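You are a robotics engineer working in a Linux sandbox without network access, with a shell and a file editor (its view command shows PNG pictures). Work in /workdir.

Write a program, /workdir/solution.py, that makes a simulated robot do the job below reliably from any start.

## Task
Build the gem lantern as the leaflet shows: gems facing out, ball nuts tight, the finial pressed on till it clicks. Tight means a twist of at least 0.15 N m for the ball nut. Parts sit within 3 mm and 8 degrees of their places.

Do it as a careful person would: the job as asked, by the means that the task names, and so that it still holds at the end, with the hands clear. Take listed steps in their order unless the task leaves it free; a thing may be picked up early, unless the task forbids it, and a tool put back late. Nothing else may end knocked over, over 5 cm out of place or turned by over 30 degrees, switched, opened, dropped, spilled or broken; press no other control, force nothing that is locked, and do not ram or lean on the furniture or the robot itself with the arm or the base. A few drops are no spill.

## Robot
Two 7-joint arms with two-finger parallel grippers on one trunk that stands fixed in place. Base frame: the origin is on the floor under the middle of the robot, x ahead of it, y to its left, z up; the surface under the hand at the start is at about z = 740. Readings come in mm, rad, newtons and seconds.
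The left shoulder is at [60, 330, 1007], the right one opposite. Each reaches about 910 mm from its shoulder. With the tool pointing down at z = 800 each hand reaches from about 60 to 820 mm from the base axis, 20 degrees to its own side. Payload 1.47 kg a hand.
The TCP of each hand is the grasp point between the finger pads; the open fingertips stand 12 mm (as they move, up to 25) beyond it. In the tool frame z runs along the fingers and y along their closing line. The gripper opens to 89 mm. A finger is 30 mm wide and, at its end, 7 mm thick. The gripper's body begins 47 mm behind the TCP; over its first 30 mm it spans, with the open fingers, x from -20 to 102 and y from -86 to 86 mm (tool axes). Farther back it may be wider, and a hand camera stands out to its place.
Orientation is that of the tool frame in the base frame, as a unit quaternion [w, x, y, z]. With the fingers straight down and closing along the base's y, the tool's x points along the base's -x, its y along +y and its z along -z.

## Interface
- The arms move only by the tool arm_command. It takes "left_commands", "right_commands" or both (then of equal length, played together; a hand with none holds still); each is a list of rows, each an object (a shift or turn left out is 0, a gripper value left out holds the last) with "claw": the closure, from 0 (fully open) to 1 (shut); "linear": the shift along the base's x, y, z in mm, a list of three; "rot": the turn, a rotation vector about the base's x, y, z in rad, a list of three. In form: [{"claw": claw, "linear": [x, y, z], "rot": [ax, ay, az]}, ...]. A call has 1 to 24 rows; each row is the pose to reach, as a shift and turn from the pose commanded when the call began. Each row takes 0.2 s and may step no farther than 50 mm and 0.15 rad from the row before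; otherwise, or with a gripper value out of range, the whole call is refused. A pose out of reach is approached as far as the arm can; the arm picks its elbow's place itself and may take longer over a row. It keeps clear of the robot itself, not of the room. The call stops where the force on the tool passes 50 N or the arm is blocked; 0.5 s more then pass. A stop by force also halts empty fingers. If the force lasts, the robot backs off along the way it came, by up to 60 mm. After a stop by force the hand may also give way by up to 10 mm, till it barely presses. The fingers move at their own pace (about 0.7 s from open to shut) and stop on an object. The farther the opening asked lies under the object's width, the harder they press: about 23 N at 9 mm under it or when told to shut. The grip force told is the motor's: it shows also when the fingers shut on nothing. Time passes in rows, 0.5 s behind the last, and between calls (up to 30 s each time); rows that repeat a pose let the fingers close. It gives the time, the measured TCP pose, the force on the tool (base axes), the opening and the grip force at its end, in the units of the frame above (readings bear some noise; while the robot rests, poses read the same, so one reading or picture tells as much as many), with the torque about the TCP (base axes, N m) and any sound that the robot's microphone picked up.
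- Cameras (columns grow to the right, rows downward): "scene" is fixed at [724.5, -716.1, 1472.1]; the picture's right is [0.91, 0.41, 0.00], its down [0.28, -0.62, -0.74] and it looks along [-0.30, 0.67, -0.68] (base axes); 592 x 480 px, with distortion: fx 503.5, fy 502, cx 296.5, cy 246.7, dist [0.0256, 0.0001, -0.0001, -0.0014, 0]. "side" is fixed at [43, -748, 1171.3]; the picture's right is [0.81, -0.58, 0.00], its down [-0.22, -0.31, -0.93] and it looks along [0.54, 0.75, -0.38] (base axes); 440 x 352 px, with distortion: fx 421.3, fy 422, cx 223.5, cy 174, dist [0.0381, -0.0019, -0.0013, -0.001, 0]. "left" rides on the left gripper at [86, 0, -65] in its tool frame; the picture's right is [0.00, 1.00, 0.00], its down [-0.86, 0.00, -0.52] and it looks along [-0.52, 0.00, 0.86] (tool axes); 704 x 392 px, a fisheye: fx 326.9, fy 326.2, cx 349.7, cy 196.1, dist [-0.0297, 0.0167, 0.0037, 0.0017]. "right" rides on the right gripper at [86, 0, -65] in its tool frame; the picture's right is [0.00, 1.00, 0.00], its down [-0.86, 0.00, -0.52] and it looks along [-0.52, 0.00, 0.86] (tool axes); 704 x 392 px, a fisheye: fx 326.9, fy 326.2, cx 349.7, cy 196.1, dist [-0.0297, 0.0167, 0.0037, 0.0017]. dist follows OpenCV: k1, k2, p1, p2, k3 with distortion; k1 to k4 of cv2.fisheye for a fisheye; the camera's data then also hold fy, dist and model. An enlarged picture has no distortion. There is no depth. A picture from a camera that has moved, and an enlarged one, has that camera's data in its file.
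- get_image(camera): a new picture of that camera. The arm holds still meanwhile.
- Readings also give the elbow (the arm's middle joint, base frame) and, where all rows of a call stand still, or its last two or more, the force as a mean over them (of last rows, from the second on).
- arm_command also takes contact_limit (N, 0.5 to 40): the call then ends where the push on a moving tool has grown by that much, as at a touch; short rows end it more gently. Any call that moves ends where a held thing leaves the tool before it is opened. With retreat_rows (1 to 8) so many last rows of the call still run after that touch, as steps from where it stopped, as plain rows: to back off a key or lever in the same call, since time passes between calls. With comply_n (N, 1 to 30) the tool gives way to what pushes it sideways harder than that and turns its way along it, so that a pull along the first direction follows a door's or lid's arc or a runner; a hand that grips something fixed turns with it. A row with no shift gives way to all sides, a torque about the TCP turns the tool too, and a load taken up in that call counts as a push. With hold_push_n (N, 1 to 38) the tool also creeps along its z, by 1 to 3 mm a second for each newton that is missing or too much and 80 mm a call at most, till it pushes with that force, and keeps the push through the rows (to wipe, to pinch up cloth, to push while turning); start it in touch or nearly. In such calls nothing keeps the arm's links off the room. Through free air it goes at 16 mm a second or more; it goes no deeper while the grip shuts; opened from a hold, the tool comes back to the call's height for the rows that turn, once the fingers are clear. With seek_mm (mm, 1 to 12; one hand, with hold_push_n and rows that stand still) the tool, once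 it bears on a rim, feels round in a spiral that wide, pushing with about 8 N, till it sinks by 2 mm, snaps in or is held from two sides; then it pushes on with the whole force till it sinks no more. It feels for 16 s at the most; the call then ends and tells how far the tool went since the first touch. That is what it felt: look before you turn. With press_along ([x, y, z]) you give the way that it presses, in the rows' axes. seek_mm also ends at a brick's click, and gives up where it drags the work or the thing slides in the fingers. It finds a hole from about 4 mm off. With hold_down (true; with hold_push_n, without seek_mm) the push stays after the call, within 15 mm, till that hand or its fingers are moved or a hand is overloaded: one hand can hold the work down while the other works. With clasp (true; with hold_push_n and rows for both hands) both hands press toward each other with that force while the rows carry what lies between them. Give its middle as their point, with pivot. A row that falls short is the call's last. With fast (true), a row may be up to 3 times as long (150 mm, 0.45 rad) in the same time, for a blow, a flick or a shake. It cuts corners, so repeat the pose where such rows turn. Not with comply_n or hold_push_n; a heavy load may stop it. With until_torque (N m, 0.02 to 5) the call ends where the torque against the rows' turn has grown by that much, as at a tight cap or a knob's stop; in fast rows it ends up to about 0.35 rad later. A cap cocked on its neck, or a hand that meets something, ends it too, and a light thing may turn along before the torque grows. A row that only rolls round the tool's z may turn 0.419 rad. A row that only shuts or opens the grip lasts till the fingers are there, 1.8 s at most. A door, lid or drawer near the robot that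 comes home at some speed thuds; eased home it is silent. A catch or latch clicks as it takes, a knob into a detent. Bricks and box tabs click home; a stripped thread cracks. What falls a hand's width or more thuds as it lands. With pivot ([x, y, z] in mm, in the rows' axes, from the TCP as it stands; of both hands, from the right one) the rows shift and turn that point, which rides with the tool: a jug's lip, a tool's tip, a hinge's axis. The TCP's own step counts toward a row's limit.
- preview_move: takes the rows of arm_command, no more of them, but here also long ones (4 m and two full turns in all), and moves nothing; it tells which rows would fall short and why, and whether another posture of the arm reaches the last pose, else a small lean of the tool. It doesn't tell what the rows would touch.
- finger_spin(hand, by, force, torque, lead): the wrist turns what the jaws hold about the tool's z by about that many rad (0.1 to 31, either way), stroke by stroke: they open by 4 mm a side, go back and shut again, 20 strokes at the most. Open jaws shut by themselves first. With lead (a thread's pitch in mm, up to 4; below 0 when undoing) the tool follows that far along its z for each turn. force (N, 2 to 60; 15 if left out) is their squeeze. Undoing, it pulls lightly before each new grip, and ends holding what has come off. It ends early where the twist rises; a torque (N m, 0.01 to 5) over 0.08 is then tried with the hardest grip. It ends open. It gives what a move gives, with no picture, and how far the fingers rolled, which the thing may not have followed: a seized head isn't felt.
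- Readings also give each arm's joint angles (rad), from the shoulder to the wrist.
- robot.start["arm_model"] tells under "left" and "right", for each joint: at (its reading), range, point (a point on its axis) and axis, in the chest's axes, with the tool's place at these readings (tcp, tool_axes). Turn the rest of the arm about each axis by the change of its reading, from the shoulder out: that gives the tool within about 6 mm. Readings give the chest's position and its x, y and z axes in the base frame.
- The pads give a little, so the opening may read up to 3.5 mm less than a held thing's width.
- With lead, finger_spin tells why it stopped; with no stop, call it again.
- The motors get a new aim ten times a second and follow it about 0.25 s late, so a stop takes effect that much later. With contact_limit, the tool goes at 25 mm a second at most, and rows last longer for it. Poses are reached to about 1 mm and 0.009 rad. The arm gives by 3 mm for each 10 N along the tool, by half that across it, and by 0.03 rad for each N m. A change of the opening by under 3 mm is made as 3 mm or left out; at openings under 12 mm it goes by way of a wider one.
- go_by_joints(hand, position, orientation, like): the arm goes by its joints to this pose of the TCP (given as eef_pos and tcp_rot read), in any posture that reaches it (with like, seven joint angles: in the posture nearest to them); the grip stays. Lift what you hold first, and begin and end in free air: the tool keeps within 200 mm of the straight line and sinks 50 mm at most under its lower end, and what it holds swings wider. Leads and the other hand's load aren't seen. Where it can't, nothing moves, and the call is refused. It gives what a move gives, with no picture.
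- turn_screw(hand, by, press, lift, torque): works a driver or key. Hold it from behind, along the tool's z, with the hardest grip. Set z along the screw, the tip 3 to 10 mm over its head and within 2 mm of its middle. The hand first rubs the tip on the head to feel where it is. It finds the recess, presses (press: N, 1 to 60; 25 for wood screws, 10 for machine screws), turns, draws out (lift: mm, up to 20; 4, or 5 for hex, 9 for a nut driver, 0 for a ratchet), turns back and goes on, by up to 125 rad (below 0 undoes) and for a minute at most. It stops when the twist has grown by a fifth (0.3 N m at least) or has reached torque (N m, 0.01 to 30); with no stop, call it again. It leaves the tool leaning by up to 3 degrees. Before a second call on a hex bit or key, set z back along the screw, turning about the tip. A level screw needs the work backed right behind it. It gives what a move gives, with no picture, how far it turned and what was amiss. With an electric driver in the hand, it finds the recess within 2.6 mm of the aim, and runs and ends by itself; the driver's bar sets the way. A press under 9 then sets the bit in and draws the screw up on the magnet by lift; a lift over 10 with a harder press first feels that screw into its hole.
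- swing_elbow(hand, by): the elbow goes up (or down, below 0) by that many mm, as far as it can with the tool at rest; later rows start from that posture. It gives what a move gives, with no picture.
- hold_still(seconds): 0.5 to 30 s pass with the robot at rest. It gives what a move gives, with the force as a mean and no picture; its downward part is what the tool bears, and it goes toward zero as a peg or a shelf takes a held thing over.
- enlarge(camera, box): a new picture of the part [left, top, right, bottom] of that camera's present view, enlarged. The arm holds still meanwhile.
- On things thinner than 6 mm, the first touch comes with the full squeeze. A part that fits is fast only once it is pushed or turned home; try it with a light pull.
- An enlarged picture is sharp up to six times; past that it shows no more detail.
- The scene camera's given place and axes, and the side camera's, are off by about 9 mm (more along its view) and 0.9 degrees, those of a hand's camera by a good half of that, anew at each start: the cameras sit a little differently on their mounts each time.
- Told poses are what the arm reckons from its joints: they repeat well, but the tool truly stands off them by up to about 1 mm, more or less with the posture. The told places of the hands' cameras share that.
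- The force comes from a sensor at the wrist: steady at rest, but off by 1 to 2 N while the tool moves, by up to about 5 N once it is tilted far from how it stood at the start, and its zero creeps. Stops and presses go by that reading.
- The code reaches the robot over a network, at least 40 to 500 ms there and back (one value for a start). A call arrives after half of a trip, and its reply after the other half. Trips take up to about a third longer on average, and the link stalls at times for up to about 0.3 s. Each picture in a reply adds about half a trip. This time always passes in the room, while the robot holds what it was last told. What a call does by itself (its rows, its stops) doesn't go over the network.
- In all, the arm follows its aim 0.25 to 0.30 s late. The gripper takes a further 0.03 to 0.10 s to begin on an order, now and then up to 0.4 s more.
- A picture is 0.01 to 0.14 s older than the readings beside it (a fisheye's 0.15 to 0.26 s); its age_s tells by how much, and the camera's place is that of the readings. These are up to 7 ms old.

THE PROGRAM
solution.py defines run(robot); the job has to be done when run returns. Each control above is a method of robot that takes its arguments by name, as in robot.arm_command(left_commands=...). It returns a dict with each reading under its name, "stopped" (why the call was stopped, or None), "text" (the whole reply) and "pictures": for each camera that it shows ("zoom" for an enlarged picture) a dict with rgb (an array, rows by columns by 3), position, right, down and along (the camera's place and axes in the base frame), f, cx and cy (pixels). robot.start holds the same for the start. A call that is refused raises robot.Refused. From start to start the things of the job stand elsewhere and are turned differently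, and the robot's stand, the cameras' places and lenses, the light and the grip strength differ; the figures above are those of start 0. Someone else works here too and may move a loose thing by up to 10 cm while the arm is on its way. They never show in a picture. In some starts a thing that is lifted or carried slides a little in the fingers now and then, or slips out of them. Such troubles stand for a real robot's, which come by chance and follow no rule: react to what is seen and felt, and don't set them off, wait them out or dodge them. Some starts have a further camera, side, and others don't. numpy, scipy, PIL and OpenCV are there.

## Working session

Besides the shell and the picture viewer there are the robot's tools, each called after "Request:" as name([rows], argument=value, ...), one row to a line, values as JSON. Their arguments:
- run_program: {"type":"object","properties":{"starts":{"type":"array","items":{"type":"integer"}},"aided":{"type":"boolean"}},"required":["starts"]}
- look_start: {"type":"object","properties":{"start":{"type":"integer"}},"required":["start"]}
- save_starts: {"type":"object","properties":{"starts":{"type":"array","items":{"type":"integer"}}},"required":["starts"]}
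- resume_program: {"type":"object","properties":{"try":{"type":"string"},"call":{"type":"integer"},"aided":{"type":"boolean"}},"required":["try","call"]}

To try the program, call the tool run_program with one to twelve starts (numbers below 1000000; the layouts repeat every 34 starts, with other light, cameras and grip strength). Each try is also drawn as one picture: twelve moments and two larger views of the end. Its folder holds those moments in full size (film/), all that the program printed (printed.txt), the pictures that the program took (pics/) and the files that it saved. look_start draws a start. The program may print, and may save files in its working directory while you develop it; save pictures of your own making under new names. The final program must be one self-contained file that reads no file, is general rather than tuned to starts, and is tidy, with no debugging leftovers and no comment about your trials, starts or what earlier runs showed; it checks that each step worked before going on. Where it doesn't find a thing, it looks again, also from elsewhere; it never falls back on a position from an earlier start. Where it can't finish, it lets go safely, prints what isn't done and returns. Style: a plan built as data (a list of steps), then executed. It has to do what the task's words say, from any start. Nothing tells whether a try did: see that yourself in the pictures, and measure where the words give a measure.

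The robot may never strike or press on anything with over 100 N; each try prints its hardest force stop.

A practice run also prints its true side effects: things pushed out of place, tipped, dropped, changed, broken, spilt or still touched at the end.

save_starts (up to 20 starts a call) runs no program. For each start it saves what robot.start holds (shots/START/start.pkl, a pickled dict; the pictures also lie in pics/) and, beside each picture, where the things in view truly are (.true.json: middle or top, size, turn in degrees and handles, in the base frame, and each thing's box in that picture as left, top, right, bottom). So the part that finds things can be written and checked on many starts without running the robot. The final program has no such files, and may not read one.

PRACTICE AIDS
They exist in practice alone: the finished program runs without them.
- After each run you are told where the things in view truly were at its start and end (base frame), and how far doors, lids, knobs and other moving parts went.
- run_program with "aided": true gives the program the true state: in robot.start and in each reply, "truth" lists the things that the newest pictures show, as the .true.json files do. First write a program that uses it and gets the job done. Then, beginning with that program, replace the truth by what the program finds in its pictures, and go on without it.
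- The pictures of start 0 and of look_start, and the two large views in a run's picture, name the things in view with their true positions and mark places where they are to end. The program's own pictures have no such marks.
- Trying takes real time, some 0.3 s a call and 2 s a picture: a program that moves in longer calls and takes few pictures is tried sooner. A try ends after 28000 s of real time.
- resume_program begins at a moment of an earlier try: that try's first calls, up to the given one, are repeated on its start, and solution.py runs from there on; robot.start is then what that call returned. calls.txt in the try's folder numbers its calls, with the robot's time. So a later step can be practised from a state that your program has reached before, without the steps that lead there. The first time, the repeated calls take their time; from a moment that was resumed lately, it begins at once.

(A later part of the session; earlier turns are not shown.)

Request:
run_program(starts=[510,515,518,521,524,527,530,534,537,540,543,546])

```text
start 510: the program ran to its end; ended at 2063 s after 898 calls; force stops 0; side effects: none; picture: runs/042_start510/film.png
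truly, at the start (base frame, mm): lantern base middle [682.0, 92.0, 804.0], turned -114.0 degrees; grooved post middle [472.0, 397.0, 802.0], turned -72.0 degrees; gem pane middle [446.0, 285.0, 793.0], turned -88.0 degrees; grooved post middle [521.0, 414.0, 802.0], turned -72.0 degrees; gem pane middle [494.0, 287.0, 793.0], turned -88.0 degrees; grooved post middle [570.0, 430.0, 802.0], turned -72.0 degrees; gem pane middle [590.0, 290.0, 793.0], turned -88.0 degrees; grooved post middle [619.0, 446.0, 802.0], turned -72.0 degrees; gem pane middle [542.0, 288.0, 793.0], turned -88.0 degrees; votive holder middle [676.0, -75.0, 756.0], turned 73.0 degrees; votive candle middle [779.0, -281.0, 779.0], turned 120.0 degrees; lantern top middle [484.0, -8.0, 749.0], turned -155.0 degrees; lantern dome middle [435.0, -337.0, 762.0], turned -138.0 degrees; ball nut middle [586.0, -316.0, 752.0], turned -24.0 degrees; ball nut middle [586.0, -374.0, 752.0], turned -92.0 degrees; ball nut middle [844.0, -129.0, 752.0], turned 117.0 degrees
truly, at the end (base frame, mm): lantern base middle [625.0, 114.0, 804.0], turned -114.0 degrees; grooved post middle [603.0, 172.0, 804.0], turned -24.0 degrees; gem pane middle [667.0, 95.0, 805.0], turned 66.0 degrees; grooved post middle [566.0, 92.0, 804.0], turned -24.0 degrees; gem pane middle [606.0, 72.0, 805.0], turned -24.0 degrees; grooved post middle [647.0, 55.0, 804.0], turned -24.0 degrees; gem pane middle [584.0, 132.0, 805.0], turned -115.0 degrees; grooved post middle [683.0, 136.0, 804.0], turned -23.0 degrees; gem pane middle [644.0, 155.0, 805.0], turned 156.0 degrees; votive holder middle [625.0, 114.0, 774.0], turned 124.0 degrees; votive candle middle [626.0, 114.0, 801.0], turned -160.0 degrees; lantern top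 middle [626.0, 114.0, 863.0], turned -114.0 degrees; lantern dome middle [626.0, 113.0, 887.0], turned -102.0 degrees; ball nut middle [647.0, 56.0, 871.0], turned -15.0 degrees; ball nut middle [567.0, 92.0, 871.0], turned -99.0 degrees; ball nut middle [683.0, 136.0, 871.0], turned 110.0 degrees
The lantern is built.

start 515: the program ran to its end; ended at 2242 s after 1031 calls; force stops 0; side effects: none; picture: runs/042_start515/film.png
truly, at the start (base frame, mm): lantern base middle [422.0, 86.0, 804.0], turned -179.0 degrees; grooved post middle [507.0, 442.0, 802.0], turned -109.0 degrees; gem pane middle [427.0, 267.0, 793.0], turned -88.0 degrees; grooved post middle [556.0, 425.0, 802.0], turned -109.0 degrees; gem pane middle [475.0, 268.0, 793.0], turned -88.0 degrees; grooved post middle [605.0, 407.0, 802.0], turned -109.0 degrees; gem pane middle [571.0, 271.0, 793.0], turned -88.0 degrees; grooved post middle [654.0, 390.0, 802.0], turned -109.0 degrees; gem pane middle [523.0, 270.0, 793.0], turned -88.0 degrees; votive holder middle [621.0, 10.0, 756.0], turned -164.0 degrees; votive candle middle [583.0, -217.0, 779.0], turned 83.0 degrees; lantern top middle [434.0, -53.0, 749.0], turned 178.0 degrees; lantern dome middle [378.0, -349.0, 762.0], turned 43.0 degrees; ball nut middle [456.0, -245.0, 752.0], turned -122.0 degrees; ball nut middle [587.0, -86.0, 752.0], turned -152.0 degrees; ball nut middle [392.0, -188.0, 752.0], turned -160.0 degrees
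truly, at the end (base frame, mm): lantern base middle [421.0, 85.0, 804.0], turned -180.0 degrees; grooved post middle [377.0, 40.0, 804.0], turned 179.0 degrees; gem pane middle [421.0, 39.0, 805.0], turned 1.0 degrees; grooved post middle [377.0, 129.0, 804.0], turned -87.0 degrees; gem pane middle [376.0, 84.0, 805.0], turned -90.0 degrees; grooved post middle [465.0, 130.0, 804.0], turned -90.0 degrees; gem pane middle [421.0, 131.0, 805.0], turned -179.0 degrees; grooved post middle [466.0, 41.0, 804.0], turned -180.0 degrees; gem pane middle [467.0, 85.0, 805.0], turned 90.0 degrees; votive holder middle [422.0, 85.0, 774.0], turned -163.0 degrees; votive candle middle [422.0, 85.0, 801.0], turned 113.0 degrees; lantern top middle [422.0, 85.0, 863.0], turned -90.0 degrees; lantern dome middle [422.0, 86.0, 887.0], turned 74.0 degrees; ball nut middle [465.0, 129.0, 871.0], turned -133.0 degrees; ball nut middle [377.0, 41.0, 871.0], turned -179.0 degrees; ball nut middle [465.0, 41.0, 871.0], turned 176.0 degrees
While trying to fit a nut: the nut slipped out of the fingers.
While trying to fit a finial: the finial slipped out of the fingers.
The lantern is built.

start 518: the program ran to its end; ended at 1300 s after 743 calls; force stops 0; side effects: none; picture: runs/042_start518/film.png
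truly, at the start (base frame, mm): lantern base middle [626.0, 157.0, 804.0], turned 71.0 degrees; grooved post middle [397.0, 465.0, 802.0], turned -85.0 degrees; gem pane middle [392.0, 338.0, 793.0], turned -97.0 degrees; grooved post middle [449.0, 469.0, 802.0], turned -85.0 degrees; gem pane middle [440.0, 333.0, 793.0], turned -97.0 degrees; grooved post middle [500.0, 474.0, 802.0], turned -85.0 degrees; gem pane middle [535.0, 321.0, 793.0], turned -97.0 degrees; grooved post middle [552.0, 479.0, 802.0], turned -85.0 degrees; gem pane middle [488.0, 327.0, 793.0], turned -97.0 degrees; votive holder middle [655.0, -106.0, 756.0], turned -143.0 degrees; votive candle middle [755.0, -269.0, 779.0], turned -6.0 degrees; lantern top middle [466.0, 127.0, 749.0], turned -2.0 degrees; lantern dome middle [731.0, -198.0, 762.0], turned -8.0 degrees; ball nut middle [736.0, -77.0, 752.0], turned -3.0 degrees; ball nut middle [594.0, -253.0, 752.0], turned -27.0 degrees; ball nut middle [460.0, -177.0, 752.0], turned 154.0 degrees
truly, at the end (base frame, mm): lantern base middle [626.0, 157.0, 804.0], turned 71.0 degrees; grooved post middle [420.0, 442.0, 802.0], turned -87.0 degrees; gem pane middle [392.0, 338.0, 793.0], turned -97.0 degrees; grooved post middle [654.0, 101.0, 804.0], turned -19.0 degrees; gem pane middle [440.0, 333.0, 793.0], turned -97.0 degrees; grooved post middle [571.0, 130.0, 804.0], turned -19.0 degrees; gem pane middle [535.0, 321.0, 793.0], turned -97.0 degrees; grooved post middle [599.0, 213.0, 804.0], turned -20.0 degrees; gem pane middle [488.0, 327.0, 793.0], turned -97.0 degrees; votive holder middle [627.0, 157.0, 774.0], turned -72.0 degrees; votive candle middle [627.0, 157.0, 801.0], turned 80.0 degrees; lantern top middle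 [466.0, 127.0, 749.0], turned -2.0 degrees; lantern dome middle [731.0, -198.0, 762.0], turned -8.0 degrees; ball nut middle [736.0, -77.0, 752.0], turned -3.0 degrees; ball nut middle [594.0, -253.0, 752.0], turned -27.0 degrees; ball nut middle [460.0, -177.0, 752.0], turned 154.0 degrees
While trying to fit a post: the post slipped out of the fingers.
While trying to fit a post: no post can be taken to its place.
While trying to fit a post: no post can be taken to its place.
While trying to fit a post: no post can be taken to its place.
While trying to fit a post: no post can be taken to its place.
While trying to fit a post: no post can be taken to its place.
While trying to fit a post: no post can be taken to its place.
While trying to fit a post: no post can be taken to its place.
While trying to fit a post: no post can be taken to its place.
While trying to fit a post: no post can be taken to its place.
While trying to fit a post: no post can be taken to its place.
While trying to fit a post: no post can be taken to its place.
Not done: fit a post; fit a pane; fit a pane; fit a pane; fit a pane; fit a top; fit a nut; tighten a nut; fit a nut; tighten a nut; fit a nut; tighten a nut; fit a nut; tighten a nut; fit a dome; fit a finial; press home a finial

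start 521: the program ran to its end; ended at 2151 s after 926 calls; force stops 0; side effects: none; picture: runs/042_start521/film.png
truly, at the start (base frame, mm): lantern base middle [657.0, 104.0, 804.0], turned 10.0 degrees; grooved post middle [456.0, 373.0, 802.0], turned -77.0 degrees; gem pane middle [553.0, 263.0, 793.0], turned -99.0 degrees; grooved post middle [506.0, 384.0, 802.0], turned -77.0 degrees; gem pane middle [600.0, 255.0, 793.0], turned -99.0 degrees; grooved post middle [556.0, 396.0, 802.0], turned -77.0 degrees; gem pane middle [695.0, 240.0, 793.0], turned -99.0 degrees; grooved post middle [607.0, 408.0, 802.0], turned -77.0 degrees; gem pane middle [647.0, 247.0, 793.0], turned -99.0 degrees; votive holder middle [664.0, -179.0, 756.0], turned 135.0 degrees; votive candle middle [666.0, -46.0, 779.0], turned -88.0 degrees; lantern top middle [496.0, 6.0, 749.0], turned -20.0 degrees; lantern dome middle [576.0, -171.0, 762.0], turned -152.0 degrees; ball nut middle [442.0, -193.0, 752.0], turned -158.0 degrees; ball nut middle [420.0, -139.0, 752.0], turned -169.0 degrees; ball nut middle [387.0, -311.0, 752.0], turned -17.0 degrees
truly, at the end (base frame, mm): lantern base middle [622.0, 116.0, 804.0], turned 9.0 degrees; grooved post middle [658.0, 167.0, 804.0], turned -80.0 degrees; gem pane middle [615.0, 161.0, 805.0], turned -171.0 degrees; grooved post middle [571.0, 153.0, 804.0], turned -80.0 degrees; gem pane middle [577.0, 109.0, 805.0], turned -81.0 degrees; grooved post middle [585.0, 66.0, 804.0], turned -79.0 degrees; gem pane middle [630.0, 71.0, 805.0], turned 9.0 degrees; grooved post middle [673.0, 80.0, 804.0], turned 9.0 degrees; gem pane middle [667.0, 123.0, 805.0], turned 99.0 degrees; votive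 holder middle [622.0, 116.0, 774.0], turned -155.0 degrees; votive candle middle [622.0, 116.0, 801.0], turned -64.0 degrees; lantern top middle [622.0, 116.0, 863.0], turned 9.0 degrees; lantern dome middle [622.0, 115.0, 887.0], turned -82.0 degrees; ball nut middle [571.0, 153.0, 871.0], turned -145.0 degrees; ball nut middle [658.0, 167.0, 871.0], turned -133.0 degrees; ball nut middle [585.0, 66.0, 871.0], turned -99.0 degrees
While trying to fit a top: the top is no longer where it was.
The lantern is built.

start 524: the program ran to its end; ended at 2089 s after 845 calls; force stops 0; side effects: none; picture: runs/042_start524/film.png
truly, at the start (base frame, mm): lantern base middle [502.0, 159.0, 804.0], turned 91.0 degrees; grooved post middle [481.0, 462.0, 802.0], turned -94.0 degrees; gem pane middle [449.0, 346.0, 793.0], turned -93.0 degrees; grooved post middle [532.0, 459.0, 802.0], turned -94.0 degrees; gem pane middle [497.0, 343.0, 793.0], turned -93.0 degrees; grooved post middle [584.0, 455.0, 802.0], turned -94.0 degrees; gem pane middle [593.0, 339.0, 793.0], turned -93.0 degrees; grooved post middle [636.0, 452.0, 802.0], turned -94.0 degrees; gem pane middle [545.0, 341.0, 793.0], turned -93.0 degrees; votive holder middle [374.0, 27.0, 756.0], turned 7.0 degrees; votive candle middle [499.0, -211.0, 779.0], turned 40.0 degrees; lantern top middle [497.0, -50.0, 749.0], turned -140.0 degrees; lantern dome middle [586.0, -234.0, 762.0], turned 165.0 degrees; ball nut middle [475.0, -312.0, 752.0], turned -67.0 degrees; ball nut middle [431.0, -276.0, 752.0], turned 175.0 degrees; ball nut middle [597.0, -307.0, 752.0], turned 172.0 degrees
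truly, at the end (base frame, mm): lantern base middle [503.0, 159.0, 804.0], turned 91.0 degrees; grooved post middle [460.0, 114.0, 804.0], turned -89.0 degrees; gem pane middle [502.0, 205.0, 805.0], turned -179.0 degrees; grooved post middle [458.0, 202.0, 804.0], turned -89.0 degrees; gem pane middle [458.0, 159.0, 805.0], turned -89.0 degrees; grooved post middle [546.0, 204.0, 804.0], turned -89.0 degrees; gem pane middle [504.0, 114.0, 805.0], turned 2.0 degrees; grooved post middle [548.0, 116.0, 804.0], turned -89.0 degrees; gem pane middle [549.0, 161.0, 805.0], turned 91.0 degrees; votive holder middle [504.0, 159.0, 774.0], turned 22.0 degrees; votive candle middle [504.0, 160.0, 801.0], turned 72.0 degrees; lantern top middle [503.0, 159.0, 863.0], turned -88.0 degrees; lantern dome middle [502.0, 159.0, 887.0], turned -178.0 degrees; ball nut middle [458.0, 202.0, 871.0], turned -79.0 degrees; ball nut middle [546.0, 204.0, 871.0], turned -113.0 degrees; ball nut middle [460.0, 114.0, 871.0], turned 160.0 degrees
The lantern is built.

start 527: the program ran to its end; ended at 1998 s after 826 calls; force stops 0; side effects: none; picture: runs/042_start527/film.png
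truly, at the start (base frame, mm): lantern base middle [445.0, 54.0, 804.0], turned -162.0 degrees; grooved post middle [412.0, 436.0, 802.0], turned -86.0 degrees; gem pane middle [407.0, 339.0, 793.0], turned -115.0 degrees; grooved post middle [463.0, 439.0, 802.0], turned -86.0 degrees; gem pane middle [450.0, 319.0, 793.0], turned -115.0 degrees; grooved post middle [515.0, 443.0, 802.0], turned -86.0 degrees; gem pane middle [537.0, 278.0, 793.0], turned -115.0 degrees; grooved post middle [567.0, 447.0, 802.0], turned -86.0 degrees; gem pane middle [494.0, 298.0, 793.0], turned -115.0 degrees; votive holder middle [660.0, 115.0, 756.0], turned 75.0 degrees; votive candle middle [638.0, -3.0, 779.0], turned -31.0 degrees; lantern top middle [389.0, -126.0, 749.0], turned 84.0 degrees; lantern dome middle [576.0, 144.0, 762.0], turned -37.0 degrees; ball nut middle [459.0, -261.0, 752.0], turned -107.0 degrees; ball nut middle [607.0, -194.0, 752.0], turned -59.0 degrees; ball nut middle [589.0, -297.0, 752.0], turned 1.0 degrees
truly, at the end (base frame, mm): lantern base middle [445.0, 51.0, 804.0], turned -162.0 degrees; grooved post middle [416.0, -4.0, 804.0], turned -163.0 degrees; gem pane middle [431.0, 94.0, 805.0], turned -162.0 degrees; grooved post middle [500.0, 22.0, 804.0], turned -162.0 degrees; gem pane middle [487.0, 64.0, 805.0], turned 108.0 degrees; grooved post middle [389.0, 79.0, 804.0], turned -73.0 degrees; gem pane middle [458.0, 7.0, 805.0], turned 18.0 degrees; grooved post middle [473.0, 106.0, 804.0], turned -72.0 degrees; gem pane middle [401.0, 37.0, 805.0], turned -72.0 degrees; votive holder middle [445.0, 51.0, 774.0], turned 63.0 degrees; votive candle middle [445.0, 51.0, 801.0], turned -29.0 degrees; lantern top middle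 [445.0, 51.0, 863.0], turned 107.0 degrees; lantern dome middle [445.0, 51.0, 887.0], turned -34.0 degrees; ball nut middle [473.0, 107.0, 871.0], turned -115.0 degrees; ball nut middle [416.0, -4.0, 871.0], turned -68.0 degrees; ball nut middle [389.0, 80.0, 871.0], turned -13.0 degrees
The lantern is built.

start 530: the program ran to its end; ended at 2071 s after 837 calls; force stops 0; side effects: none; picture: runs/042_start530/film.png
truly, at the start (base frame, mm): lantern base middle [666.0, 94.0, 804.0], turned 111.0 degrees; grooved post middle [541.0, 386.0, 802.0], turned -81.0 degrees; gem pane middle [405.0, 194.0, 793.0], turned -61.0 degrees; grooved post middle [592.0, 394.0, 802.0], turned -81.0 degrees; gem pane middle [447.0, 217.0, 793.0], turned -61.0 degrees; grooved post middle [644.0, 402.0, 802.0], turned -81.0 degrees; gem pane middle [531.0, 262.0, 793.0], turned -61.0 degrees; grooved post middle [695.0, 410.0, 802.0], turned -81.0 degrees; gem pane middle [489.0, 240.0, 793.0], turned -61.0 degrees; votive holder middle [482.0, -183.0, 756.0], turned 109.0 degrees; votive candle middle [614.0, -53.0, 779.0], turned 77.0 degrees; lantern top middle [458.0, -14.0, 749.0], turned 40.0 degrees; lantern dome middle [714.0, -146.0, 762.0], turned 94.0 degrees; ball nut middle [640.0, -277.0, 752.0], turned -112.0 degrees; ball nut middle [398.0, -285.0, 752.0], turned 8.0 degrees; ball nut middle [625.0, -150.0, 752.0], turned 164.0 degrees
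truly, at the end (base frame, mm): lantern base middle [624.0, 130.0, 804.0], turned 110.0 degrees; grooved post middle [650.0, 186.0, 804.0], turned -70.0 degrees; gem pane middle [640.0, 87.0, 805.0], turned 20.0 degrees; grooved post middle [567.0, 156.0, 804.0], turned -160.0 degrees; gem pane middle [581.0, 114.0, 805.0], turned -70.0 degrees; grooved post middle [597.0, 73.0, 804.0], turned -71.0 degrees; gem pane middle [608.0, 172.0, 805.0], turned -160.0 degrees; grooved post middle [680.0, 103.0, 804.0], turned -70.0 degrees; gem pane middle [666.0, 145.0, 805.0], turned 110.0 degrees; votive holder middle [624.0, 130.0, 774.0], turned 143.0 degrees; votive candle middle [625.0, 129.0, 801.0], turned 97.0 degrees; lantern top middle [624.0, 129.0, 863.0], turned 110.0 degrees; lantern dome middle [625.0, 130.0, 887.0], turned 113.0 degrees; ball nut middle [597.0, 74.0, 871.0], turned -135.0 degrees; ball nut middle [567.0, 156.0, 871.0], turned 46.0 degrees; ball nut middle [680.0, 104.0, 871.0], turned -162.0 degrees
The lantern is built.

start 534: the program ran to its end; ended at 2340 s after 1057 calls; force stops 0; side effects: none; picture: runs/042_start534/film.png
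truly, at the start (base frame, mm): lantern base middle [639.0, 18.0, 804.0], turned 13.0 degrees; grooved post middle [562.0, 334.0, 802.0], turned -104.0 degrees; gem pane middle [486.0, 181.0, 793.0], turned -88.0 degrees; grooved post middle [612.0, 321.0, 802.0], turned -104.0 degrees; gem pane middle [534.0, 183.0, 793.0], turned -88.0 degrees; grooved post middle [662.0, 308.0, 802.0], turned -104.0 degrees; gem pane middle [630.0, 186.0, 793.0], turned -88.0 degrees; grooved post middle [712.0, 295.0, 802.0], turned -104.0 degrees; gem pane middle [582.0, 184.0, 793.0], turned -88.0 degrees; votive holder middle [698.0, -160.0, 756.0], turned -149.0 degrees; votive candle middle [460.0, -28.0, 779.0], turned -150.0 degrees; lantern top middle [505.0, -251.0, 749.0], turned 76.0 degrees; lantern dome middle [574.0, -404.0, 762.0], turned -18.0 degrees; ball nut middle [617.0, -300.0, 752.0], turned -143.0 degrees; ball nut middle [486.0, -406.0, 752.0], turned -171.0 degrees; ball nut middle [545.0, -135.0, 752.0], turned -34.0 degrees
truly, at the end (base frame, mm): lantern base middle [582.0, 48.0, 804.0], turned 15.0 degrees; grooved post middle [528.0, 80.0, 804.0], turned -77.0 degrees; gem pane middle [593.0, 4.0, 805.0], turned 15.0 degrees; grooved post middle [614.0, 102.0, 804.0], turned -74.0 degrees; gem pane middle [538.0, 36.0, 805.0], turned -75.0 degrees; grooved post middle [550.0, -6.0, 804.0], turned -77.0 degrees; gem pane middle [571.0, 92.0, 805.0], turned -165.0 degrees; grooved post middle [636.0, 16.0, 804.0], turned -77.0 degrees; gem pane middle [626.0, 59.0, 805.0], turned 105.0 degrees; votive holder middle [583.0, 48.0, 774.0], turned -134.0 degrees; votive candle middle [583.0, 49.0, 801.0], turned -120.0 degrees; lantern top middle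 [583.0, 48.0, 863.0], turned 104.0 degrees; lantern dome middle [583.0, 48.0, 887.0], turned 7.0 degrees; ball nut middle [550.0, -5.0, 871.0], turned -159.0 degrees; ball nut middle [528.0, 80.0, 871.0], turned 137.0 degrees; ball nut middle [614.0, 102.0, 871.0], turned -34.0 degrees
While trying to fit a top: the top slipped out of the fingers.
While trying to fit a dome: the dome slipped out of the fingers.
While trying to fit a dome: the dome slipped out of the fingers.
The lantern is built.

start 537: the program ran to its end; ended at 2280 s after 964 calls; force stops 0; side effects: none; picture: runs/042_start537/film.png
truly, at the start (base frame, mm): lantern base middle [575.0, 42.0, 804.0], turned -92.0 degrees; grooved post middle [410.0, 388.0, 802.0], turned -126.0 degrees; gem pane middle [607.0, 268.0, 793.0], turned -96.0 degrees; grooved post middle [452.0, 358.0, 802.0], turned -126.0 degrees; gem pane middle [654.0, 264.0, 793.0], turned -96.0 degrees; grooved post middle [494.0, 327.0, 802.0], turned -126.0 degrees; gem pane middle [750.0, 254.0, 793.0], turned -96.0 degrees; grooved post middle [536.0, 297.0, 802.0], turned -126.0 degrees; gem pane middle [702.0, 259.0, 793.0], turned -96.0 degrees; votive holder middle [437.0, 147.0, 756.0], turned -129.0 degrees; votive candle middle [433.0, -267.0, 779.0], turned -176.0 degrees; lantern top middle [471.0, -143.0, 749.0], turned -80.0 degrees; lantern dome middle [669.0, -135.0, 762.0], turned 175.0 degrees; ball nut middle [576.0, -122.0, 752.0], turned -85.0 degrees; ball nut middle [482.0, -245.0, 752.0], turned 68.0 degrees; ball nut middle [611.0, -181.0, 752.0], turned -88.0 degrees
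truly, at the end (base frame, mm): lantern base middle [575.0, 42.0, 804.0], turned -93.0 degrees; grooved post middle [621.0, 84.0, 804.0], turned 179.0 degrees; gem pane middle [530.0, 43.0, 805.0], turned -93.0 degrees; grooved post middle [617.0, -4.0, 804.0], turned -93.0 degrees; gem pane middle [573.0, -4.0, 805.0], turned -3.0 degrees; grooved post middle [529.0, 0.0, 804.0], turned -94.0 degrees; gem pane middle [621.0, 40.0, 805.0], turned 87.0 degrees; grooved post middle [534.0, 88.0, 804.0], turned -93.0 degrees; gem pane middle [578.0, 87.0, 805.0], turned 178.0 degrees; votive holder middle [576.0, 42.0, 774.0], turned -131.0 degrees; votive candle middle [576.0, 42.0, 801.0], turned -149.0 degrees; lantern top middle [575.0, 42.0, 863.0], turned -3.0 degrees; lantern dome middle [575.0, 43.0, 887.0], turned 174.0 degrees; ball nut middle [529.0, 0.0, 871.0], turned -118.0 degrees; ball nut middle [533.0, 88.0, 871.0], turned 52.0 degrees; ball nut middle [617.0, -4.0, 871.0], turned -137.0 degrees
While trying to fit a finial: the finial slipped out of the fingers.
The lantern is built.

start 540: the program ran to its end; ended at 2213 s after 938 calls; force stops 0; side effects: none; picture: runs/042_start540/film.png
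truly, at the start (base frame, mm): lantern base middle [705.0, 149.0, 804.0], turned 49.0 degrees; grooved post middle [579.0, 493.0, 802.0], turned -92.0 degrees; gem pane middle [608.0, 332.0, 793.0], turned -90.0 degrees; grooved post middle [631.0, 491.0, 802.0], turned -92.0 degrees; gem pane middle [656.0, 332.0, 793.0], turned -90.0 degrees; grooved post middle [683.0, 489.0, 802.0], turned -92.0 degrees; gem pane middle [752.0, 331.0, 793.0], turned -90.0 degrees; grooved post middle [735.0, 487.0, 802.0], turned -92.0 degrees; gem pane middle [704.0, 332.0, 793.0], turned -90.0 degrees; votive holder middle [589.0, -215.0, 756.0], turned 28.0 degrees; votive candle middle [680.0, 20.0, 779.0], turned -120.0 degrees; lantern top middle [525.0, -61.0, 749.0], turned -177.0 degrees; lantern dome middle [655.0, -57.0, 762.0], turned 80.0 degrees; ball nut middle [823.0, -61.0, 752.0], turned -3.0 degrees; ball nut middle [843.0, -13.0, 752.0], turned -25.0 degrees; ball nut middle [762.0, -228.0, 752.0], turned 157.0 degrees
truly, at the end (base frame, mm): lantern base middle [645.0, 186.0, 804.0], turned 49.0 degrees; grooved post middle [584.0, 182.0, 804.0], turned -131.0 degrees; gem pane middle [612.0, 216.0, 805.0], turned -131.0 degrees; grooved post middle [642.0, 248.0, 804.0], turned -41.0 degrees; gem pane middle [616.0, 152.0, 805.0], turned -42.0 degrees; grooved post middle [649.0, 123.0, 804.0], turned -42.0 degrees; gem pane middle [680.0, 155.0, 805.0], turned 49.0 degrees; grooved post middle [708.0, 189.0, 804.0], turned -41.0 degrees; gem pane middle [676.0, 219.0, 805.0], turned 138.0 degrees; votive holder middle [645.0, 185.0, 774.0], turned 57.0 degrees; votive candle middle [646.0, 186.0, 801.0], turned -101.0 degrees; lantern top middle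 [646.0, 186.0, 863.0], turned -132.0 degrees; lantern dome middle [646.0, 186.0, 887.0], turned 144.0 degrees; ball nut middle [649.0, 124.0, 871.0], turned -46.0 degrees; ball nut middle [707.0, 190.0, 871.0], turned -38.0 degrees; ball nut middle [583.0, 182.0, 871.0], turned 159.0 degrees
While trying to fit a holder: the holder slipped out of the fingers.
The lantern is built.

start 543: the program ran to its end; ended at 2092 s after 809 calls; force stops 1, the hardest at 50 N; side effects: none; picture: runs/042_start543/film.png
truly, at the start (base frame, mm): lantern base middle [530.0, 37.0, 804.0], turned -154.0 degrees; grooved post middle [507.0, 338.0, 802.0], turned -69.0 degrees; gem pane middle [530.0, 240.0, 793.0], turned -96.0 degrees; grooved post middle [556.0, 357.0, 802.0], turned -69.0 degrees; gem pane middle [578.0, 235.0, 793.0], turned -96.0 degrees; grooved post middle [604.0, 376.0, 802.0], turned -69.0 degrees; gem pane middle [674.0, 225.0, 793.0], turned -96.0 degrees; grooved post middle [652.0, 395.0, 802.0], turned -69.0 degrees; gem pane middle [626.0, 230.0, 793.0], turned -96.0 degrees; votive holder middle [494.0, -382.0, 756.0], turned 144.0 degrees; votive candle middle [641.0, -276.0, 779.0], turned 170.0 degrees; lantern top middle [727.0, 25.0, 749.0], turned 53.0 degrees; lantern dome middle [538.0, -219.0, 762.0], turned 128.0 degrees; ball nut middle [679.0, -161.0, 752.0], turned 62.0 degrees; ball nut middle [735.0, -143.0, 752.0], turned -63.0 degrees; ball nut middle [805.0, -322.0, 752.0], turned -155.0 degrees
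truly, at the end (base frame, mm): lantern base middle [530.0, 37.0, 804.0], turned -153.0 degrees; grooved post middle [549.0, 95.0, 804.0], turned -64.0 degrees; gem pane middle [510.0, 77.0, 805.0], turned -154.0 degrees; grooved post middle [470.0, 57.0, 804.0], turned -65.0 degrees; gem pane middle [489.0, 16.0, 805.0], turned -63.0 degrees; grooved post middle [510.0, -22.0, 804.0], turned -155.0 degrees; gem pane middle [550.0, -4.0, 805.0], turned 27.0 degrees; grooved post middle [589.0, 17.0, 804.0], turned -153.0 degrees; gem pane middle [570.0, 56.0, 805.0], turned 117.0 degrees; votive holder middle [530.0, 37.0, 774.0], turned 141.0 degrees; votive candle middle [530.0, 37.0, 801.0], turned 152.0 degrees; lantern top middle [530.0, 38.0, 863.0], turned 117.0 degrees; lantern dome middle [530.0, 37.0, 887.0], turned 139.0 degrees; ball nut middle [549.0, 96.0, 871.0], turned 14.0 degrees; ball nut middle [510.0, -22.0, 871.0], turned -77.0 degrees; ball nut middle [589.0, 17.0, 871.0], turned 145.0 degrees
The lantern is built.

start 546: the program ran to its end; ended at 2488 s after 968 calls; force stops 0; side effects: none; picture: runs/042_start546/film.png
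truly, at the start (base frame, mm): lantern base middle [677.0, 54.0, 804.0], turned 118.0 degrees; grooved post middle [543.0, 373.0, 802.0], turned -83.0 degrees; gem pane middle [561.0, 239.0, 793.0], turned -102.0 degrees; grooved post middle [595.0, 379.0, 802.0], turned -83.0 degrees; gem pane middle [608.0, 229.0, 793.0], turned -102.0 degrees; grooved post middle [646.0, 385.0, 802.0], turned -83.0 degrees; gem pane middle [702.0, 209.0, 793.0], turned -102.0 degrees; grooved post middle [698.0, 392.0, 802.0], turned -83.0 degrees; gem pane middle [655.0, 219.0, 793.0], turned -102.0 degrees; votive holder middle [590.0, -254.0, 756.0], turned 146.0 degrees; votive candle middle [660.0, -142.0, 779.0], turned 73.0 degrees; lantern top middle [438.0, -61.0, 749.0], turned -7.0 degrees; lantern dome middle [666.0, -213.0, 762.0], turned -5.0 degrees; ball nut middle [444.0, -164.0, 752.0], turned 8.0 degrees; ball nut middle [521.0, -271.0, 752.0], turned -18.0 degrees; ball nut middle [550.0, 44.0, 752.0], turned 35.0 degrees
truly, at the end (base frame, mm): lantern base middle [625.0, 72.0, 804.0], turned 118.0 degrees; grooved post middle [643.0, 131.0, 804.0], turned -62.0 degrees; gem pane middle [604.0, 111.0, 805.0], turned -152.0 degrees; grooved post middle [566.0, 90.0, 804.0], turned -64.0 degrees; gem pane middle [586.0, 50.0, 805.0], turned -61.0 degrees; grooved post middle [608.0, 12.0, 804.0], turned -63.0 degrees; gem pane middle [648.0, 31.0, 805.0], turned 28.0 degrees; grooved post middle [685.0, 54.0, 804.0], turned -151.0 degrees; gem pane middle [666.0, 93.0, 805.0], turned 119.0 degrees; votive holder middle [626.0, 72.0, 774.0], turned 130.0 degrees; votive candle middle [626.0, 72.0, 801.0], turned 41.0 degrees; lantern top middle [626.0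, 71.0, 863.0], turned 28.0 degrees; lantern dome middle [625.0, 72.0, 887.0], turned 1.0 degrees; ball nut middle [566.0, 90.0, 871.0], turned 7.0 degrees; ball nut middle [608.0, 12.0, 871.0], turned -31.0 degrees; ball nut middle [643.0, 131.0, 871.0], turned 53.0 degrees
While trying to fit a dome: the dome is no longer where it was.
While trying to fit a finial: the finial slipped out of the fingers.
The lantern is built.
```

```bash
cd /workdir; ls runs/042_start518 runs/042_start518/pics | head -40; ls runs/042_start518/pics | wc -l; cat runs/042_start518/printed.txt; cat calls.py; cat tmp/fl.py
```

```text
runs/042_start518:
calls.txt
film
film.png
pics
printed.txt
solution.py

runs/042_start518/pics:
000_left.json
000_left.png
000_right.json
000_right.png
000_scene.json
000_scene.png
000_side.json
000_side.png
017_zoom.json
017_zoom.png
019_zoom.json
019_zoom.png
020_zoom.json
020_zoom.png
024_zoom.json
024_zoom.png
027_zoom.json
027_zoom.png
031_zoom.json
031_zoom.png
035_zoom.json
035_zoom.png
038_zoom.json
038_zoom.png
046_zoom.json
046_zoom.png
048_zoom.json
048_zoom.png
049_zoom.json
049_zoom.png
053_zoom.json
394
While trying to fit a post: the post slipped out of the fingers.
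While trying to fit a post: no post can be taken to its place.
While trying to fit a post: no post can be taken to its place.
While trying to fit a post: no post can be taken to its place.
While trying to fit a post: no post can be taken to its place.
While trying to fit a post: no post can be taken to its place.
While trying to fit a post: no post can be taken to its place.
While trying to fit a post: no post can be taken to its place.
While trying to fit a post: no post can be taken to its place.
While trying to fit a post: no post can be taken to its place.
While trying to fit a post: no post can be taken to its place.
While trying to fit a post: no post can be taken to its place.
Not done: fit a post; fit a pane; fit a pane; fit a pane; fit a pane; fit a top; fit a nut; tighten a nut; fit a nut; tighten a nut; fit a nut; tighten a nut; fit a nut; tighten a nut; fit a dome; fit a finial; press home a finial
import pickle,sys,glob,numpy as np
from scipy.spatial.transform import Rotation as R
L=pickle.load(open(glob.glob(f'/workdir/runs/{sys.argv[1]}')[0]+'/rec.pkl','rb')); a=int(sys.argv[2]); b=int(sys.argv[3]) if len(sys.argv)>3 else len(L)
for i in range(len(L))[a:b]:
    n,k,r=L[i]
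    if isinstance(r,str): print(i,n,'REFUSED',r); continue
    if n=='enlarge': print(i,'look',k['camera']); continue
    if n=='hold_still': continue
    h=k.get('hand') or ('left' if 'left_commands' in k else 'right'); rows=k.get(h+'_commands',[{}])
    M=R.from_quat(np.roll(r[h+'_tcp_rot'],-1)).as_matrix()
    print(i,r['t'],h[0],n[:6] if n!='arm_command' else len(rows),{q:v for q,v in k.items() if 'commands' not in q and q!='hand'} or '',np.round(rows[-1].get('linear',[rows[-1].get('claw',0)]),1).tolist(),r[h+'_eef_pos'],'yaw %d tilt %d'%(np.degrees(np.arctan2(-M[0,1],M[1,1])),np.degrees(np.arccos(min(1,-M[2,2])))),'F',r[h+'_ft_force'],'w',r[h+'_gripper_width'],(r['stopped'] or '')[:110])
"""views of a run of the final file (no rec.pkl): mounts from its calibration pictures"""
import sys,json,glob,cv2,numpy as np
sys.path.insert(0,'/workdir')
import solution as S
from scipy.spatial.transform import Rotation
class FRun:
    def __init__(s,run):
        s.dir=glob.glob(f'/workdir/runs/{run}')[0]
        s.ns=sorted(int(f.split('/')[-1].split('_')[0]) for f in glob.glob(s.dir+'/pics/*zoom.png'))
        s.mount={}; s.table={}
        for name,k in (('left',0),('right',8)):
            sg=[]
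            for n,op in zip(s.ns[k:k+2],(18,88.8)):
                v=s.raw(n,np.eye(4)); sg.append(S.Sighting(v,S.fingers(op),lambda x:np.eye(4),camera=lambda x:S.CAMERA@S.nudge(x),shade=1))
            x=S.search(sg,np.zeros(6),(0,15,1),(1,15,1),(2,24,2)); x,sh=S.fit(sg,x,[4,4,4,.5,.5,.5],(2,1.6,1,.6,.4,.4,.3))
            s.mount[name]=S.nudge(x); print(name,x.round(1),round(sh,2))
            h=S.Hand.__new__(S.Hand); h.table=np.zeros(2,np.float32); h.learn_table([s.raw(n,np.eye(4)) for n in s.ns[k+2:k+8]]); s.table[name]=h.table
    def raw(s,n,mount,table=None):
        p=json.load(open(f'{s.dir}/pics/{n:03d}_zoom.json'))
        told=S.shift(*p['position']); told[:3,:3]=Rotation.from_matrix(np.column_stack([p[k] for k in ('right','down','along')])).as_matrix()
        v=S.View(dict(p,rgb=cv2.imread(f'{s.dir}/pics/{n:03d}_zoom.png')[...,::-1]),told@mount,np.zeros(2,np.float32) if table is None else table); v.tool=told@S.inverse(S.CAMERA)
        return v
    def view(s,n,hand,opening=88.8):
        v=s.raw(n,s.mount[hand],s.table[hand]); v.cover=[(S.jaws(round(opening)),v.tool)]; v.opening=opening; return v
def ray(v,z,px=None):
    px=v.size/2 if px is None else np.array(px,float)
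    d=v.frame[:3,:3]@np.array([*((px-v.centre)/v.f),1]); o=v.frame[:3,3]; return o+d*(z-o[2])/d[2]
```

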